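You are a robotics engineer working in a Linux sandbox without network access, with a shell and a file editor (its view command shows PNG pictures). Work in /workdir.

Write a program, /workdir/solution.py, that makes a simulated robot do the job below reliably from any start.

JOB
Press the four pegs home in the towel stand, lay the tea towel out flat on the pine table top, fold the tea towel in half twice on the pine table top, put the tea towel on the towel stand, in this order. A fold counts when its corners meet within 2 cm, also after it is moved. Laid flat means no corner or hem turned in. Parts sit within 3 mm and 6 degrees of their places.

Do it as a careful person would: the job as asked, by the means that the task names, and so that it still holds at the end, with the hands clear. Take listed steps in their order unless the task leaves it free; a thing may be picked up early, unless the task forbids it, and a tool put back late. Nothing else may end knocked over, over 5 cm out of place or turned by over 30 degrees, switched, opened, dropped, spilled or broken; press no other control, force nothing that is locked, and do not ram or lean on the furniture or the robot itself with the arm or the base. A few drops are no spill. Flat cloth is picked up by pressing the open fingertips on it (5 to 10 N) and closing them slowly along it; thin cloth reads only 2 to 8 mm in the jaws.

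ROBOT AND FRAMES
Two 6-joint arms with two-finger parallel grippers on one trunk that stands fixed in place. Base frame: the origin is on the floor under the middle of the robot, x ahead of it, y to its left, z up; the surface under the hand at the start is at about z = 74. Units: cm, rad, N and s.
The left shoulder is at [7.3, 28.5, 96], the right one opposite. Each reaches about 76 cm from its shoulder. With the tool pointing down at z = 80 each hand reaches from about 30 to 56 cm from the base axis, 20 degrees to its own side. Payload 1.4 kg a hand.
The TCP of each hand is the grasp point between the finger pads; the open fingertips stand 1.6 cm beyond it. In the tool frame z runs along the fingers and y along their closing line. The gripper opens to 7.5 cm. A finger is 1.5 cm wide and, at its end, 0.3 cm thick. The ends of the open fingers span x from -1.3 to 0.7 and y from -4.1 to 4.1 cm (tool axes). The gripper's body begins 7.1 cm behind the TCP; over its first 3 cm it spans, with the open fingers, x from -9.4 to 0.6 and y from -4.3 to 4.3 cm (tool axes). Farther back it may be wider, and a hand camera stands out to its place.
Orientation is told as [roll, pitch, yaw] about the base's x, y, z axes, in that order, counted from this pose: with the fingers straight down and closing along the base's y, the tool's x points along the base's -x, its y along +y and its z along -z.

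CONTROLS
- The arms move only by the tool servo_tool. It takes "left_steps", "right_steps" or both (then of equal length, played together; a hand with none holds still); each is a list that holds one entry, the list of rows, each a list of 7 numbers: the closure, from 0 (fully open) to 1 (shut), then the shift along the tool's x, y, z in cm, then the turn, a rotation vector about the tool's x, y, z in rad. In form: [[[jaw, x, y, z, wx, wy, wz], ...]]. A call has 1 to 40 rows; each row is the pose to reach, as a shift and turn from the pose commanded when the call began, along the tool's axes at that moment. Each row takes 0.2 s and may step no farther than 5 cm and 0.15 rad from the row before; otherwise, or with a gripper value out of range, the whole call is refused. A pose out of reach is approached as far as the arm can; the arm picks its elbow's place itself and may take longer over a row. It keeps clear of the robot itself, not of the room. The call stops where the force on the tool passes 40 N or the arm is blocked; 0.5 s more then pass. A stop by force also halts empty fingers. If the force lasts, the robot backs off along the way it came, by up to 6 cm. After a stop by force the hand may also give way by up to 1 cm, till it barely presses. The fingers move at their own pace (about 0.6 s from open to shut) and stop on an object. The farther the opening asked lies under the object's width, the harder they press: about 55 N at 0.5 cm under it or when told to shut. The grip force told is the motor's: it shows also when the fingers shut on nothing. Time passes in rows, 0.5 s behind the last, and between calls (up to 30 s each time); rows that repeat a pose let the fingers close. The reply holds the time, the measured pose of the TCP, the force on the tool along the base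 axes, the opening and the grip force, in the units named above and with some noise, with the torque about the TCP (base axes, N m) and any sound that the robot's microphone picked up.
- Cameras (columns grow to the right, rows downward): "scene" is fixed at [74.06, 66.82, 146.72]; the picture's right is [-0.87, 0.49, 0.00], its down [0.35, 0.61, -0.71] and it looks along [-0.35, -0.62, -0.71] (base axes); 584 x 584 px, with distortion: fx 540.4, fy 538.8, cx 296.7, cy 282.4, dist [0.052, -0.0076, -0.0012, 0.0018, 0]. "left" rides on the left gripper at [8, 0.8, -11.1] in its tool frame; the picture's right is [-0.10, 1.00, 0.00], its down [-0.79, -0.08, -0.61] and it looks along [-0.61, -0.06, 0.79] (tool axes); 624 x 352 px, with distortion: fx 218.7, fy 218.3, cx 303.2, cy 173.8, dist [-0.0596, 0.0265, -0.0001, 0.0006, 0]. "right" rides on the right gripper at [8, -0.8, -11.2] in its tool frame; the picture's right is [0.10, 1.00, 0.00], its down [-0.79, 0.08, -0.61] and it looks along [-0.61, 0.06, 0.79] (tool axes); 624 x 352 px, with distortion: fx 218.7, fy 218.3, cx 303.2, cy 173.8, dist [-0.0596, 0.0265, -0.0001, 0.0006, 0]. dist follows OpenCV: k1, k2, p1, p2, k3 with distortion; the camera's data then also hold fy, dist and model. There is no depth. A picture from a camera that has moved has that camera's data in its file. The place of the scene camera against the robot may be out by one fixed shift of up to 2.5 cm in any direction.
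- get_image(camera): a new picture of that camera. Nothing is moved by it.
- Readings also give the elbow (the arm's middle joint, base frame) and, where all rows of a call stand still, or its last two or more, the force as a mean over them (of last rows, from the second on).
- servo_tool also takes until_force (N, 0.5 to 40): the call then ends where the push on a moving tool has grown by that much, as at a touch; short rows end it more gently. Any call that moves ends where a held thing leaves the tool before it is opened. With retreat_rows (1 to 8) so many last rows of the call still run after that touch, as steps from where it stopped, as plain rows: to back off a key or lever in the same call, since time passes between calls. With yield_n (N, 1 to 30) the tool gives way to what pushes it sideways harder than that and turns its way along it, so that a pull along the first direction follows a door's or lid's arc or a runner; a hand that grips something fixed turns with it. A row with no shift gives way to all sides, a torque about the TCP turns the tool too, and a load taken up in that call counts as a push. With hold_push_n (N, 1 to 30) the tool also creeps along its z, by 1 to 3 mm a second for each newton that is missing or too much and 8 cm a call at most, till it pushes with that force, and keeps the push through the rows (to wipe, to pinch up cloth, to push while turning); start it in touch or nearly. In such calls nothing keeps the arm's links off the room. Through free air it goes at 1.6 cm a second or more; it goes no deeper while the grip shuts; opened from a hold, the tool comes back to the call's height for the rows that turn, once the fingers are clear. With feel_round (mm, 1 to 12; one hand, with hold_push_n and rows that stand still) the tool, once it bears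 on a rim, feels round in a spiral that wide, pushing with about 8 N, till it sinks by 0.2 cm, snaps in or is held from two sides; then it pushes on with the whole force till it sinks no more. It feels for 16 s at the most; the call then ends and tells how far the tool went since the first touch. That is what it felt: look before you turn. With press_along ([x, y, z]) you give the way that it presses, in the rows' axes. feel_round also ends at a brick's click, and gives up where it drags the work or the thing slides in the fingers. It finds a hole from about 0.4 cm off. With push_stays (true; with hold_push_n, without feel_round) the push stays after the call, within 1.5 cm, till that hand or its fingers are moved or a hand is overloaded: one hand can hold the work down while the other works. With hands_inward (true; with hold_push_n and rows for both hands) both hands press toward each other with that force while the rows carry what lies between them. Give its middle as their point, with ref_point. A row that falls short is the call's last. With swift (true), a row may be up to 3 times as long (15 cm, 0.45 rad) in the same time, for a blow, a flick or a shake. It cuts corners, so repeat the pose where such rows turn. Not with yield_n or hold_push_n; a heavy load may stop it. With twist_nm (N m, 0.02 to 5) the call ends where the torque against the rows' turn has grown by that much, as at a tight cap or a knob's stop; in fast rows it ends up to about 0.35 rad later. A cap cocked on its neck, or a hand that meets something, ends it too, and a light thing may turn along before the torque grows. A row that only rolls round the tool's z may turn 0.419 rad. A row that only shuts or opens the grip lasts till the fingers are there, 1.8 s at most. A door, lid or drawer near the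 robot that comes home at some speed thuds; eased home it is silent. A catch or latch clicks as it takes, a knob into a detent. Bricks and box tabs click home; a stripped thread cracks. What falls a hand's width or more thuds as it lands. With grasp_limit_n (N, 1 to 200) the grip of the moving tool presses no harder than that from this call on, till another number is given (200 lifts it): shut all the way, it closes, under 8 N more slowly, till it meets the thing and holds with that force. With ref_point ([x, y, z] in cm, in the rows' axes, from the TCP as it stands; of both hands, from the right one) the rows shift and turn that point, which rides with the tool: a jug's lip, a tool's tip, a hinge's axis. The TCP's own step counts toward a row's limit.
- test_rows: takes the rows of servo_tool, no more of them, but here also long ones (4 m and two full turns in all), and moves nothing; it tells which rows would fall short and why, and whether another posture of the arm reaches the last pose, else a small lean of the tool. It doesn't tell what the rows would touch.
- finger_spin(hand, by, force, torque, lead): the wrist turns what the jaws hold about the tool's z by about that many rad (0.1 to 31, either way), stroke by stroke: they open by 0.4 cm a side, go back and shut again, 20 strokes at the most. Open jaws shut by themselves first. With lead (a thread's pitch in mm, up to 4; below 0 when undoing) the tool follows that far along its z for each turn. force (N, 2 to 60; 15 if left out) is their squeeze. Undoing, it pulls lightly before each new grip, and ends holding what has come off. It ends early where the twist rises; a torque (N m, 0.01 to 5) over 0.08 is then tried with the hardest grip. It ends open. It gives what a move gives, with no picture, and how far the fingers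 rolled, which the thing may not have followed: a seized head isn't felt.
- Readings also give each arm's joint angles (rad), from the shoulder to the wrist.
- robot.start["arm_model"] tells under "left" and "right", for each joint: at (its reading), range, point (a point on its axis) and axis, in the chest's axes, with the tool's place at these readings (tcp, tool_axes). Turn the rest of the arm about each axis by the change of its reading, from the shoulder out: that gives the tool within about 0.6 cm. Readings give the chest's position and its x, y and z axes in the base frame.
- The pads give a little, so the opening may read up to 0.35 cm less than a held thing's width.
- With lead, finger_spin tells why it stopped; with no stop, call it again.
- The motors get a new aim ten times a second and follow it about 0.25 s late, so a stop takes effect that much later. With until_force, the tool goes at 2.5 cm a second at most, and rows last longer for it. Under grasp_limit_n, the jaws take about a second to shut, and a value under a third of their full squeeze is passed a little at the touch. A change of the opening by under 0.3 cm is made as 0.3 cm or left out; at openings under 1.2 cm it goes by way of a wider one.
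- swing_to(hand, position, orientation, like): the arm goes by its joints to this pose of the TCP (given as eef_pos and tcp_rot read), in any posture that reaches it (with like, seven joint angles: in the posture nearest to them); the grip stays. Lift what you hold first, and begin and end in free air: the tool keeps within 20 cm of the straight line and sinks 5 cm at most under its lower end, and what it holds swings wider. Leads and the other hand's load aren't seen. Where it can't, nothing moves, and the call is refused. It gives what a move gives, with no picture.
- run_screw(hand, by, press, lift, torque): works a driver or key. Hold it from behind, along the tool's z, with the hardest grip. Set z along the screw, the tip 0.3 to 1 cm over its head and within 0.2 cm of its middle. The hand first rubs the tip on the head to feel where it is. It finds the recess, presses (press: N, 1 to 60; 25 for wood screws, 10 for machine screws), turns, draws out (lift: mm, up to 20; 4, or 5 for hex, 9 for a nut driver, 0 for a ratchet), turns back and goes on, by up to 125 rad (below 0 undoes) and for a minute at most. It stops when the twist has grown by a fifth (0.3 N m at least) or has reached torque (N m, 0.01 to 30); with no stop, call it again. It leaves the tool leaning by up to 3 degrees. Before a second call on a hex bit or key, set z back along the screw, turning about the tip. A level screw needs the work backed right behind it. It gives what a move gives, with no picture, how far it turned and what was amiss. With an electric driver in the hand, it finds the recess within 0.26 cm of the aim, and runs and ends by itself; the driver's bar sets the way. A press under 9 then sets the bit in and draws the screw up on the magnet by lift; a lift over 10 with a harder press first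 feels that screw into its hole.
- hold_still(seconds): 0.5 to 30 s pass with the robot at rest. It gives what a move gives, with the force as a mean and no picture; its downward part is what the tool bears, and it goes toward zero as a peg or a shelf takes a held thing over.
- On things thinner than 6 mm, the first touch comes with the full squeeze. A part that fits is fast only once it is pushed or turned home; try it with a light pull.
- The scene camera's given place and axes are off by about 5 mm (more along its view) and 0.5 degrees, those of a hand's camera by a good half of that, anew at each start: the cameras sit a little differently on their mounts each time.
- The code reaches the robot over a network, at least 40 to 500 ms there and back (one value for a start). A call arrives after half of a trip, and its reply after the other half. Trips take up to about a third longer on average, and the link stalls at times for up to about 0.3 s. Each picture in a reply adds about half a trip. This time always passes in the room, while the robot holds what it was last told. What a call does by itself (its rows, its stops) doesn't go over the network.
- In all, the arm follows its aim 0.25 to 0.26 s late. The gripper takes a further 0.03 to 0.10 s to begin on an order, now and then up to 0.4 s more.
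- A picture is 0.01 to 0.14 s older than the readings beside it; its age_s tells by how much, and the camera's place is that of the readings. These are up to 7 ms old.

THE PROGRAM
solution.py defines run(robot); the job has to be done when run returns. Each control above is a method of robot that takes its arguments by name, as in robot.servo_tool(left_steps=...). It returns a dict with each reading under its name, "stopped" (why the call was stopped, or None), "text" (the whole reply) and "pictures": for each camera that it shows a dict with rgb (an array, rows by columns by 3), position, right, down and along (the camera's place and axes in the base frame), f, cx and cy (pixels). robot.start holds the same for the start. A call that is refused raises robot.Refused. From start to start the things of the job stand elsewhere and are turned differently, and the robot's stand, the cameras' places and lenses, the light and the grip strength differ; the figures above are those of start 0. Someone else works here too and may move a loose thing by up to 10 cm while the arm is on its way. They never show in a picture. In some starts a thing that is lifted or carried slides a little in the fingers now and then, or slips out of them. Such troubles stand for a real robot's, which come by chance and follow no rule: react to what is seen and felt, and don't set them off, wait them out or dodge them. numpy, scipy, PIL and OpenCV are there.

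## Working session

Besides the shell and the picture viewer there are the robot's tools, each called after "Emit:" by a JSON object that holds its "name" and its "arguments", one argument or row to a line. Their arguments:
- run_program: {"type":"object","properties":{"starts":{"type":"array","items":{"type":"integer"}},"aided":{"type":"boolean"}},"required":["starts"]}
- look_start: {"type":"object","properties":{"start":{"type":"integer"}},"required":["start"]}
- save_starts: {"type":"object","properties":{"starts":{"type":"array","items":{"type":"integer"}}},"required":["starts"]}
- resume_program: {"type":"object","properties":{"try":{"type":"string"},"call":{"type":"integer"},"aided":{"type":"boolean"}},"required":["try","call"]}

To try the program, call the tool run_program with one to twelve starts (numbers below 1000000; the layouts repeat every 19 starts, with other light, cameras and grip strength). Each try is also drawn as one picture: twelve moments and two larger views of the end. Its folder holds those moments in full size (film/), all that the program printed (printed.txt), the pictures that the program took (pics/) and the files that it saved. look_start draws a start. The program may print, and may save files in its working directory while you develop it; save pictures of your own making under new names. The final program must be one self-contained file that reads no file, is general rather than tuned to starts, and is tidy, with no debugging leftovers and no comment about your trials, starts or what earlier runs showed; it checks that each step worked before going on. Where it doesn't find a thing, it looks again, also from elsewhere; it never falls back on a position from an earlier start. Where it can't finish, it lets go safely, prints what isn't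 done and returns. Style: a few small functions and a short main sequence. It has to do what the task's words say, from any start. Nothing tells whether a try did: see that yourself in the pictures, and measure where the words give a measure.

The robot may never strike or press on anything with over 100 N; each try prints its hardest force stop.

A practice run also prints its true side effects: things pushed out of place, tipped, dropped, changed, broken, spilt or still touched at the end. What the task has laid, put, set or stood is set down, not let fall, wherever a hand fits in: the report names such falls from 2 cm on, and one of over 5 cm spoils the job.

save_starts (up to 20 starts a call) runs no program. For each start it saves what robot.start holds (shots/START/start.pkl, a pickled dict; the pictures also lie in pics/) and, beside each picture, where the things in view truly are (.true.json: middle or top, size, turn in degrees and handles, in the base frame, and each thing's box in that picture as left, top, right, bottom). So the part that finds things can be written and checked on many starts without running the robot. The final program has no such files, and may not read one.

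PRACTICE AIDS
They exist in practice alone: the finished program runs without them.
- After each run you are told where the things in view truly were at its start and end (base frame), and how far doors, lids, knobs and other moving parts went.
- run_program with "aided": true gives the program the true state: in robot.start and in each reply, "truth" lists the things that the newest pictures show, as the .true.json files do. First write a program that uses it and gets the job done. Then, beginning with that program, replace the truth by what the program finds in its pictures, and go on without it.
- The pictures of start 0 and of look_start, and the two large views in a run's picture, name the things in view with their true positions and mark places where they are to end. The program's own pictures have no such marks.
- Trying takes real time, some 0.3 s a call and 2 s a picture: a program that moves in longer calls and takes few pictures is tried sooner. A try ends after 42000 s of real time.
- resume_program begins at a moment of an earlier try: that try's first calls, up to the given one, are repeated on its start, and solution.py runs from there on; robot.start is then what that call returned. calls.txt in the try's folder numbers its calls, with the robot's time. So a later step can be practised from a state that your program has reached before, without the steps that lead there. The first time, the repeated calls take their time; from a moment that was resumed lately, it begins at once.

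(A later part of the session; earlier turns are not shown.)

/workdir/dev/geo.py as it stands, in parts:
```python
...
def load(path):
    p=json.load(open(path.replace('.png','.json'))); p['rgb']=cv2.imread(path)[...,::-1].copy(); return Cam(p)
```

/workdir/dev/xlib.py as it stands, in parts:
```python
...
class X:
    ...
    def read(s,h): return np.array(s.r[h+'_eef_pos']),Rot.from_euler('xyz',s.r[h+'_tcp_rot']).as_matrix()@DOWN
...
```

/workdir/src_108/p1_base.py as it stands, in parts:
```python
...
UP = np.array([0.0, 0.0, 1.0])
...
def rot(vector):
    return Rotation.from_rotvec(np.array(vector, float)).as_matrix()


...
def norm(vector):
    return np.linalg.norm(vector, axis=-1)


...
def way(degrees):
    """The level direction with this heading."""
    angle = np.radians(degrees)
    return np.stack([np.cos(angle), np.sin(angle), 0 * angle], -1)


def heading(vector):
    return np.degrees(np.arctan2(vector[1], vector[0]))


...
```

View /workdir/view/a.png

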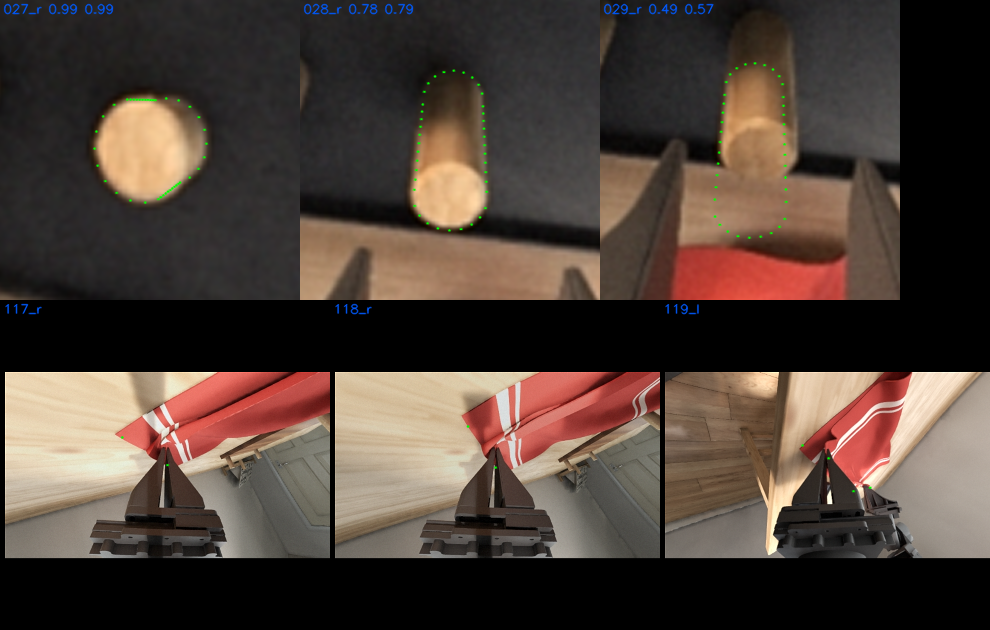

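```bash
cd /workdir; cat > dev/fd.py <<'EOF'
exec(open('/workdir/dev/dv.py').read())
def g(v): return ' '.join('%4.1f'%x for x in v)
def tc(r,n):
    d=pickle.load(open(glob.glob(f'/workdir/runs/{r}/v{n:03d}_*.pkl')[0],'rb')); T=[t for t in d['truth'] or [] if t['name']=='tea towel' and 'own_corners' in t]
    return (np.array(T[0]['own_corners']) if T else np.full((4,3),np.nan)), d
print('start crs | A-D,B-C at look | dD,dC to close | dD,dC to release | dD dC after | hemAB CD | AD BC end')
for run in sys.argv[1:]:
  for f in sorted(glob.glob(f'/workdir/runs/{run}_start*/data.jsonl')):
    D=[json.loads(l) for l in open(f)]; r=f.split('/')[-2]; i=[k for k,d in enumerate(D) if d['kind']=='release']
    if not i: continue
    i=i[0]; n=D[i]['n']; c0,d0=tc(r,n-2); c1,_=tc(r,n-1); c2,_=tc(r,n); crs=heading(c0[2]-c0[3])+90; M=np.array([way(crs),way(crs+90)]).T
    e=[d for d in D if d['kind']=='fold1']; c3=tc(r,e[0]['n'])[0] if e else c2*np.nan; it=[d for d in D if d['kind']=='iron1']
    print(r[:3],r[9:],'%2.0f'%crs,'|',g([(c0[0]-c0[3])@M[:,0],c0[0,2]-74,(c0[1]-c0[2])@M[:,0],c0[1,2]-74]),'|',g((c1[3]-c0[3])@M),g((c1[2]-c0[2])@M),'|',g((c2[3]-c1[3])@M),g((c2[2]-c1[2])@M),'|',g([(c3[3]-c2[3])@M[:,0],(c3[2]-c2[2])@M[:,0]]),'|',g([norm(c2[0]-c2[1]),norm(c0[2]-c0[3])]),'|',g(it[0]['AD'][:2]+it[0]['BC'][:2]) if it else '')
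EOF
python3 dev/fd.py 107 108 114
```

```text
start crs | A-D,B-C at look | dD,dC to close | dD,dC to release | dD dC after | hemAB CD | AD BC end
107 107 70 | 13.0 13.6 12.2 13.7 |  0.4  0.0 -1.1 -0.1 |  0.2  0.2 -2.4  0.4 |  0.0  0.0 | 32.3 33.8 | -1.2 -0.5  0.6 -0.2
107 108 69 | 13.3 13.3 11.0 13.5 |  0.0  0.0  0.0  0.0 |  0.0  0.0 -0.5 -0.1 |  0.1  0.0 | 32.0 33.9 | -0.2 -0.3  0.5  0.1
107 109 71 | 13.5 13.4 11.7 13.3 |  0.3  0.0 -0.9 -0.1 |  0.1  0.3 -2.7  0.5 | -0.3 -0.0 | 32.1 34.0 | -1.3 -1.0  0.4 -0.6
107 111 71 | 12.5 13.7  9.9 12.3 |  0.3 -0.1 -0.3 -0.1 | -0.7 -0.1 -0.2 -0.3 |  0.0  0.0 | 32.2 33.8 | -0.8 -0.4 -0.2  0.2
107 112 71 | 13.8 13.4 12.7 11.9 |  0.1  0.0  0.0  0.0 | -1.1 -0.1 -0.3 -0.2 |  0.0  0.0 | 31.8 33.9 |  0.4 -0.1  1.5  0.8
107 113 71 | 13.8 13.5 11.4 13.0 |  0.0  0.0 -0.5 -0.1 |  0.1 -0.1 -1.1  0.1 |  0.0  0.0 | 32.0 34.0 | -0.6 -0.5  0.5 -0.0
107 115 69 | 11.9 13.5  9.8 14.0 |  0.0  0.0  0.0  0.0 | -0.3 -0.2 -0.5 -0.2 |  0.1  0.0 | 31.8 33.9 | -1.2 -0.2 -0.1 -0.1
107 116 70 | 13.1 13.3 10.7 13.9 |  0.2 -0.0 -0.3 -0.1 |  0.0  0.0 -0.3 -0.0 |  0.0  0.0 | 32.0 33.9 | -0.4 -0.3  0.3  0.1
107 117 73 | 13.0 13.7 10.7 13.1 |  0.0  0.0 -0.1 -0.0 |  0.0 -0.1 -0.5 -0.1 |  0.0  0.0 | 32.0 33.9 | -0.7 -0.6  0.8 -0.3
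107 129 70 | 13.2 13.5 11.7 12.4 |  0.4 -0.1 -2.7  0.1 |  0.2  0.2 -5.1  1.1 |  0.0  0.0 | 31.8 34.0 | -0.7 -0.7  1.1  0.1
108 119 70 | 11.3 13.3  9.4 12.9 |  0.0 -0.1  0.0  0.0 |  0.1 -0.1 -0.5 -0.2 |  0.0  0.0 | 32.2 34.0 |  0.7  0.2  0.2  0.7
108 121 67 | 10.9 13.5 13.2 13.0 |  0.3 -0.2 -1.3 -0.2 |  0.1  0.0 -3.2  0.4 |  0.0  0.0 | 32.8 34.0 |  0.2  0.2  0.5  0.8
108 122 68 | 11.1 13.4 10.3 13.4 |  0.2  0.1  0.0  0.0 | -0.3 -0.0 -0.8  0.1 |  0.0  0.0 | 32.2 33.9 |  0.5 -0.0  0.3  0.4
108 123 67 | 11.0 13.2 10.6 13.2 |  0.0  0.0 -0.2  0.0 | -0.5 -0.0 -0.6 -0.1 |  0.1 -0.1 | 32.5 34.0 |  1.4 -0.5  0.7  0.1
108 124 71 | 12.4 13.5 11.7 13.0 |  0.5 -0.2 -1.3 -0.2 |  0.1  0.1 -2.6  0.4 | -0.2 -0.5 | 32.7 33.8 | -2.0 -2.2  1.4 -1.1
108 125 67 | 13.1 13.2 12.3 13.3 |  0.4  0.1 -1.1 -0.1 |  0.1 -0.1 -2.6  0.3 |  0.1 -0.1 | 32.5 33.9 |  0.1 -0.4  1.2  0.1
108 126 68 | 12.2 13.6 11.1 12.6 |  0.2  0.1 -0.4  0.0 | -0.3 -0.1 -0.6 -0.0 |  0.0 -0.1 | 32.6 34.0 |  0.2 -0.0  0.8  0.2
108 127 69 | 14.0 13.5 13.5 12.6 |  0.6  0.0 -1.3 -0.2 |  0.2 -0.0 -3.1  0.4 |  0.0  0.0 | 32.5 33.8 |  0.2  0.2  0.8  0.8
108 130 71 | 12.4 13.5 11.2 12.0 |  0.2 -0.0 -0.9 -0.1 |  0.2 -0.0 -1.6  0.2 |  0.0  0.0 | 32.1 33.9 |  0.2 -0.6  1.7 -0.3
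114 132 69 | 13.7 13.1 10.8 12.8 |  0.4  0.0 -1.0 -0.1 | -0.3 -0.1 -1.2 -0.1 |  0.0  0.0 | 32.3 33.9 | -0.2 -0.3  1.0  0.1
114 133 68 | 14.1 13.4 14.3 12.7 |  0.4 -0.0 -1.4 -0.0 |  0.5  0.1 -2.8  0.4 | -0.2 -0.2 | 32.5 34.0 | -1.4 -1.5  1.1 -0.6
114 134 68 | 13.9 13.2 12.6 13.0 |  0.3 -0.3 -1.6 -0.2 |  1.0 -0.0 -3.1  0.4 |  0.0 -0.1 | 33.2 33.9 | -1.3 -0.6  1.1 -0.1
114 135 70 | 12.0 13.3 10.2 13.1 |  0.1  0.0 -0.1 -0.1 |  0.1 -0.1 -0.8 -0.1 |  0.0 -0.1 | 32.5 33.8 | -0.2  0.1 -0.2  0.3
114 137 70 | 12.5 13.7 10.0 13.1 |  0.0  0.0  0.0  0.0 |  0.2  0.1 -0.5 -0.1 |  0.0 -0.1 | 32.4 33.9 |  0.6 -0.3 -0.4  0.4
114 138 70 | 12.7 13.5 10.6 13.3 |  0.0 -0.1 -0.4 -0.1 |  0.1  0.0 -0.5 -0.1 |  0.0  0.0 | 32.5 33.8 |  0.4  0.0  0.2  0.4
114 139 70 | 13.0 13.1 12.0 13.5 |  0.3 -0.1 -1.3 -0.2 |  0.1 -0.2 -3.7  0.2 |  0.0 -0.3 | 32.7 33.9 | -0.5  0.2  0.7  0.4
114 140 70 | 13.3 13.3 12.1 12.7 |  0.2 -0.2 -0.8 -0.2 |  0.1 -0.2 -1.9 -0.1 | -0.3 -0.4 | 32.5 33.9 |  0.6  0.0 -1.1  1.1
114 141 67 | 13.1 13.5 13.9 12.9 |  0.6 -0.2 -2.6 -0.0 |  0.2 -1.3 -5.7 -0.2 |  nan  nan | 32.8 33.9 | 
114 142 70 | 12.7 13.2  9.7 13.4 |  0.3  0.0 -1.1 -0.2 |  0.0 -0.1 -1.0 -0.1 |  0.0  0.0 | 32.6 33.8 | -0.3 -0.3  0.4  0.1
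114 143 70 | 13.2 13.6 11.9 13.1 |  0.2  0.2 -0.7 -0.1 |  0.1  0.0 -1.4  0.3 |  0.0  0.1 | 32.5 33.8 |  0.2 -0.3  0.8  0.2
```

```bash
cd /workdir; cat > dev/ad.py <<'EOF'
exec(open('/workdir/dev/dv.py').read())
def g(v): return '%4.1f %4.1f'%tuple(v[:2])
print('D-A (fold2 along, left): after fold1 | before scoop | in jaws(-z,x) | at release | after | ironed | stack jaws | end      C-B: fold1 | f2 | ironed | end    AD-BC: f2 | ironed | end')
for run in sys.argv[1:]:
  for f in sorted(glob.glob(f'/workdir/runs/{run}_start*/data.jsonl')):
    D=[json.loads(l) for l in open(f)]; r=f.split('/')[-2]
    K=lambda k,c=lambda d:1:[d for d in D if d['kind']==k and c(d)]
    if not K('end') or not K('iron1'): continue
    A=np.array; i1=K('iron1')[0]; F=K('face',lambda d:len(d['at'])==2); R=K('release',lambda d:d['which']=='ABCD' or d['which']=='AD' and d['side']=='right'); f2=A(K('fold2')[0]['miss']); I=K('iron2'); S=K('face',lambda d:len(d['jaws'])==4); E=A(K('end')[0]['miss'])
    if not(F and R and I and S): continue
    F=F[-1]; J=A(F['jaws']); RJ=A(R[0]['jaws']); i2=A(I[0]['at'])[:,:2]@rot(UP*np.radians(45))[:2,:2].T; E=E[:,:2]@rot(UP*np.radians(45))[:2,:2].T; SJ=A(S[-1]['jaws']); SJ=np.c_[SJ[:,2],SJ[:,0]]@rot(UP*np.radians(30))[:2,:2].T
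    w=lambda ad:[ad[1],-ad[0]]
    print(r[9:],g(w(i1['AD'])),'|',g(A(F['at'][1])-F['at'][0]),'|',g((J[1]-J[0])[[2,0]]*[1,-1]),'|',g((RJ[-1]-RJ[0])[[2,0]]*[1,-1]),'|',g(f2[3]-f2[0]),'|',g(i2[3]-i2[0]),'|',g(SJ[3]-SJ[0]),'|',g(E[3]-E[0]),'  #',g(w(i1['BC'])),'|',g(f2[2]-f2[1]),'|',g(i2[2]-i2[1]),'|',g(E[2]-E[1]),'  #',*[g((q[0]+q[3]-q[1]-q[2])/2)+' |' for q in (f2,i2,E)])
EOF
python3 dev/ad.py 108 114
```

```text
D-A (fold2 along, left): after fold1 | before scoop | in jaws(-z,x) | at release | after | ironed | stack jaws | end      C-B: fold1 | f2 | ironed | end    AD-BC: f2 | ironed | end
119  0.2 -0.7 |  0.0 -0.2 |  0.5 -0.3 |  0.5 -0.3 |  0.2  0.0 |  0.3 -0.1 |  0.4  0.1 |  0.1  0.3   #  0.7 -0.2 | -0.8  0.9 | -0.7  0.9 | -0.8  0.6   #  0.9 -0.2 |  0.9 -0.2 |  1.1 -0.0 |
121  0.2 -0.2 |  0.1  0.2 |  0.8  0.6 |  0.8  0.7 |  0.1  0.8 |  0.1  0.7 |  0.2  0.9 |  0.0  0.8   #  0.8 -0.5 | -0.5 -0.2 | -0.5 -0.2 | -0.4 -0.3   #  0.1 -0.6 |  0.1 -0.6 |  0.3 -0.7 |
122 -0.0 -0.5 |  0.0  0.4 |  0.3  0.6 |  0.4  0.7 | -0.3  1.3 | -0.3  1.3 | -0.1  1.6 | -0.8  1.4   #  0.4 -0.3 | -0.1  0.1 | -0.0  0.1 | -0.3  0.1   #  0.5  0.5 |  0.5  0.5 |  0.1  0.4 |
123 -0.5 -1.4 | -0.7 -0.8 |  0.1 -0.5 |  0.1 -0.5 | -0.5 -0.2 | -0.3 -0.1 |  0.1  0.0 | -0.3 -0.0   #  0.1 -0.7 |  0.0  0.2 |  0.1  0.1 | -0.1 -0.1   #  0.5  0.7 |  0.5  0.7 |  0.1  0.6 |
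124 -2.2  2.0 | -1.4  2.8 | -0.9  3.5 | -1.0  3.4 | -2.8  2.8 | -2.7  2.8 | -2.4  3.0 | -18.9 -9.6   # -1.1 -1.4 |  1.3 -2.5 |  1.2 -2.6 | -8.8 -3.3   #  2.4 -2.4 |  2.3 -2.5 |  5.3  3.7 |
125 -0.4 -0.1 | -0.4  0.1 |  0.5  0.2 |  0.6  0.3 |  0.2 -0.6 |  0.1 -0.5 |  0.4 -0.5 |  0.2 -0.4   #  0.1 -1.2 | -0.5 -1.4 | -0.6 -1.4 | -19.2 -16.0   #  0.6 -1.0 |  0.6 -1.0 | -8.4 -8.1 |
126 -0.0 -0.2 | -0.1  0.4 |  0.4  0.6 |  0.4  0.6 | -0.1  0.8 |  0.1  0.8 |  0.2  1.0 | -0.3  1.0   #  0.2 -0.8 | -0.3  0.1 | -0.3  0.1 | -0.3  0.1   # -0.2  0.6 | -0.5  0.7 | -0.6  0.6 |
127  0.2 -0.2 |  0.2 -0.2 |  0.8 -0.1 |  0.7 -0.1 |  0.6 -0.1 |  0.7 -0.2 |  0.9 -0.2 |  0.7  0.0   #  0.8 -0.8 | -1.2 -0.0 | -1.2  0.1 | -1.3 -0.4   # -0.0  0.2 |  0.0  0.2 | -0.1  0.1 |
130 -0.6 -0.2 | -0.6  0.1 | -0.2  0.3 | -0.1  0.3 | -0.7  0.4 | -0.5  0.4 | -0.3  0.6 | -0.6  0.2   # -0.3 -1.7 | -0.2 -1.2 | -0.1 -1.2 |  0.1 -1.2   #  0.3  0.3 |  0.3  0.4 |  0.2  0.4 |
132 -0.3  0.2 | -0.1  0.3 |  0.2  0.3 |  0.3  0.3 | -0.3  0.8 | -0.2  0.8 | -0.0  0.9 | -0.5  1.0   #  0.1 -1.0 | -0.1 -0.3 | -0.1 -0.3 | -0.2 -0.1   # -0.3  0.6 | -0.4  0.5 | -0.3  0.7 |
133 -1.5  1.4 | -0.9  1.7 | -0.5  1.9 | -0.5  1.8 | -1.0  1.3 | -0.8  1.2 | -0.7  1.4 | -1.0  1.6   # -0.6 -1.1 |  0.6 -0.6 |  0.6 -0.6 |  0.5 -0.6   #  0.5 -0.5 |  0.4 -0.4 |  0.6  0.0 |
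134 -0.6  1.3 |  0.1  1.9 |  0.6  1.9 |  0.6  2.0 | -0.6  1.7 | -0.5  1.6 | -0.3  1.8 | -1.2  1.4   # -0.1 -1.1 |  0.2 -0.2 |  0.1 -0.2 | -0.2 -0.1   # -0.4  0.7 | -0.5  0.8 | -0.9  0.1 |
135  0.1  0.2 |  0.2  0.3 |  0.7  0.5 |  0.6  0.5 |  0.1  1.0 |  0.2  1.1 |  0.4  1.3 | -0.3  1.1   #  0.3  0.2 | -0.1  0.6 | -0.1  0.6 | -0.3  0.6   #  0.8  0.8 |  0.7  0.8 |  0.8  1.1 |
137 -0.3 -0.6 | -0.2  0.6 |  0.1  0.8 |  0.1  0.8 | -0.5  1.4 | -0.3  1.3 | -0.1  1.5 | -0.8  1.3   #  0.4  0.4 | -0.2  0.0 | -0.3  0.1 | -0.2  0.2   # -0.3  1.1 | -0.3  1.1 | -0.9  1.2 |
138  0.0 -0.4 |  0.0  0.3 |  0.7  0.6 |  0.6  0.6 | -0.3  1.1 | -0.3  1.1 |  0.1  1.2 | -0.6  1.3   #  0.4 -0.2 | -0.4  0.4 | -0.4  0.4 | -0.4  0.5   #  0.1  0.2 |  0.1  0.2 |  0.0  0.2 |
139  0.2  0.5 |  0.4  0.4 |  0.8  0.3 |  0.9  0.4 |  0.2  0.7 |  0.3  0.7 |  0.3  0.8 | -0.1  0.8   #  0.4 -0.7 | -0.6  0.3 | -0.5  0.3 | -0.6  0.4   #  0.1  0.1 |  0.1  0.1 |  0.7  0.4 |
140  0.0 -0.6 | -0.1 -0.3 |  0.4 -0.3 |  0.4 -0.3 | -0.4  0.9 | -0.5  1.5 | -0.2  1.8 | -0.5  1.5   #  1.1  1.1 | -0.2  0.9 | -0.1  0.9 |  0.1  0.9   #  0.2 -0.7 |  0.3 -1.0 |  0.5 -1.1 |
142 -0.3  0.3 | -0.1  0.4 |  0.6  0.1 |  0.6  0.1 |  0.1  0.3 |  0.1  0.2 |  0.2  0.3 |  0.1  0.4   #  0.1 -0.4 | -0.3  0.3 | -0.4  0.2 | -0.8  0.1   #  0.3  0.1 |  0.2  0.1 |  0.0  0.1 |
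143 -0.3 -0.2 | -0.3 -0.1 |  0.0  0.1 |  0.1 -0.0 | -0.1  0.1 | -0.2  0.0 |  0.0  0.2 | -0.0  0.1   #  0.2 -0.8 | -0.3 -0.9 | -0.4 -0.9 | -0.6 -1.0   #  0.2  0.9 |  0.2  0.9 | -0.1  0.9 |
```

```bash
cd /workdir; ls; wc -l src/*.py; cat dev/c.sh build.sh
```

```text
__pycache__
build.sh
dev
pics
runs
shots
solution.py
src
src_108
start0
view
   79 src/p1_base.py
   99 src/p2_view.py
  148 src/p3_find.py
   81 src/p4_cloth.py
  200 src/p5_arm.py
   86 src/p6_cell.py
  221 src/p7_pegs.py
  489 src/p8_towel.py
   50 src/p9_main.py
 1453 total
#!/bin/bash
# c.sh ["experiment body"]: build src + diagnostics (+ resume experiment)
cd /workdir
if [ -n "$1" ]; then sed -n '1,/^    return cell/p' dev/clib.py > dev/var.py; printf 'def experiment(robot):\n    %s\n' "$1" >> dev/var.py; ./build.sh dev/spy.py dev/var.py; else ./build.sh dev/spy.py; fi
#!/bin/bash
cd /workdir; cat src/p*.py dev/debug.py "$@" > solution.py; python3 -m py_compile solution.py; date
```

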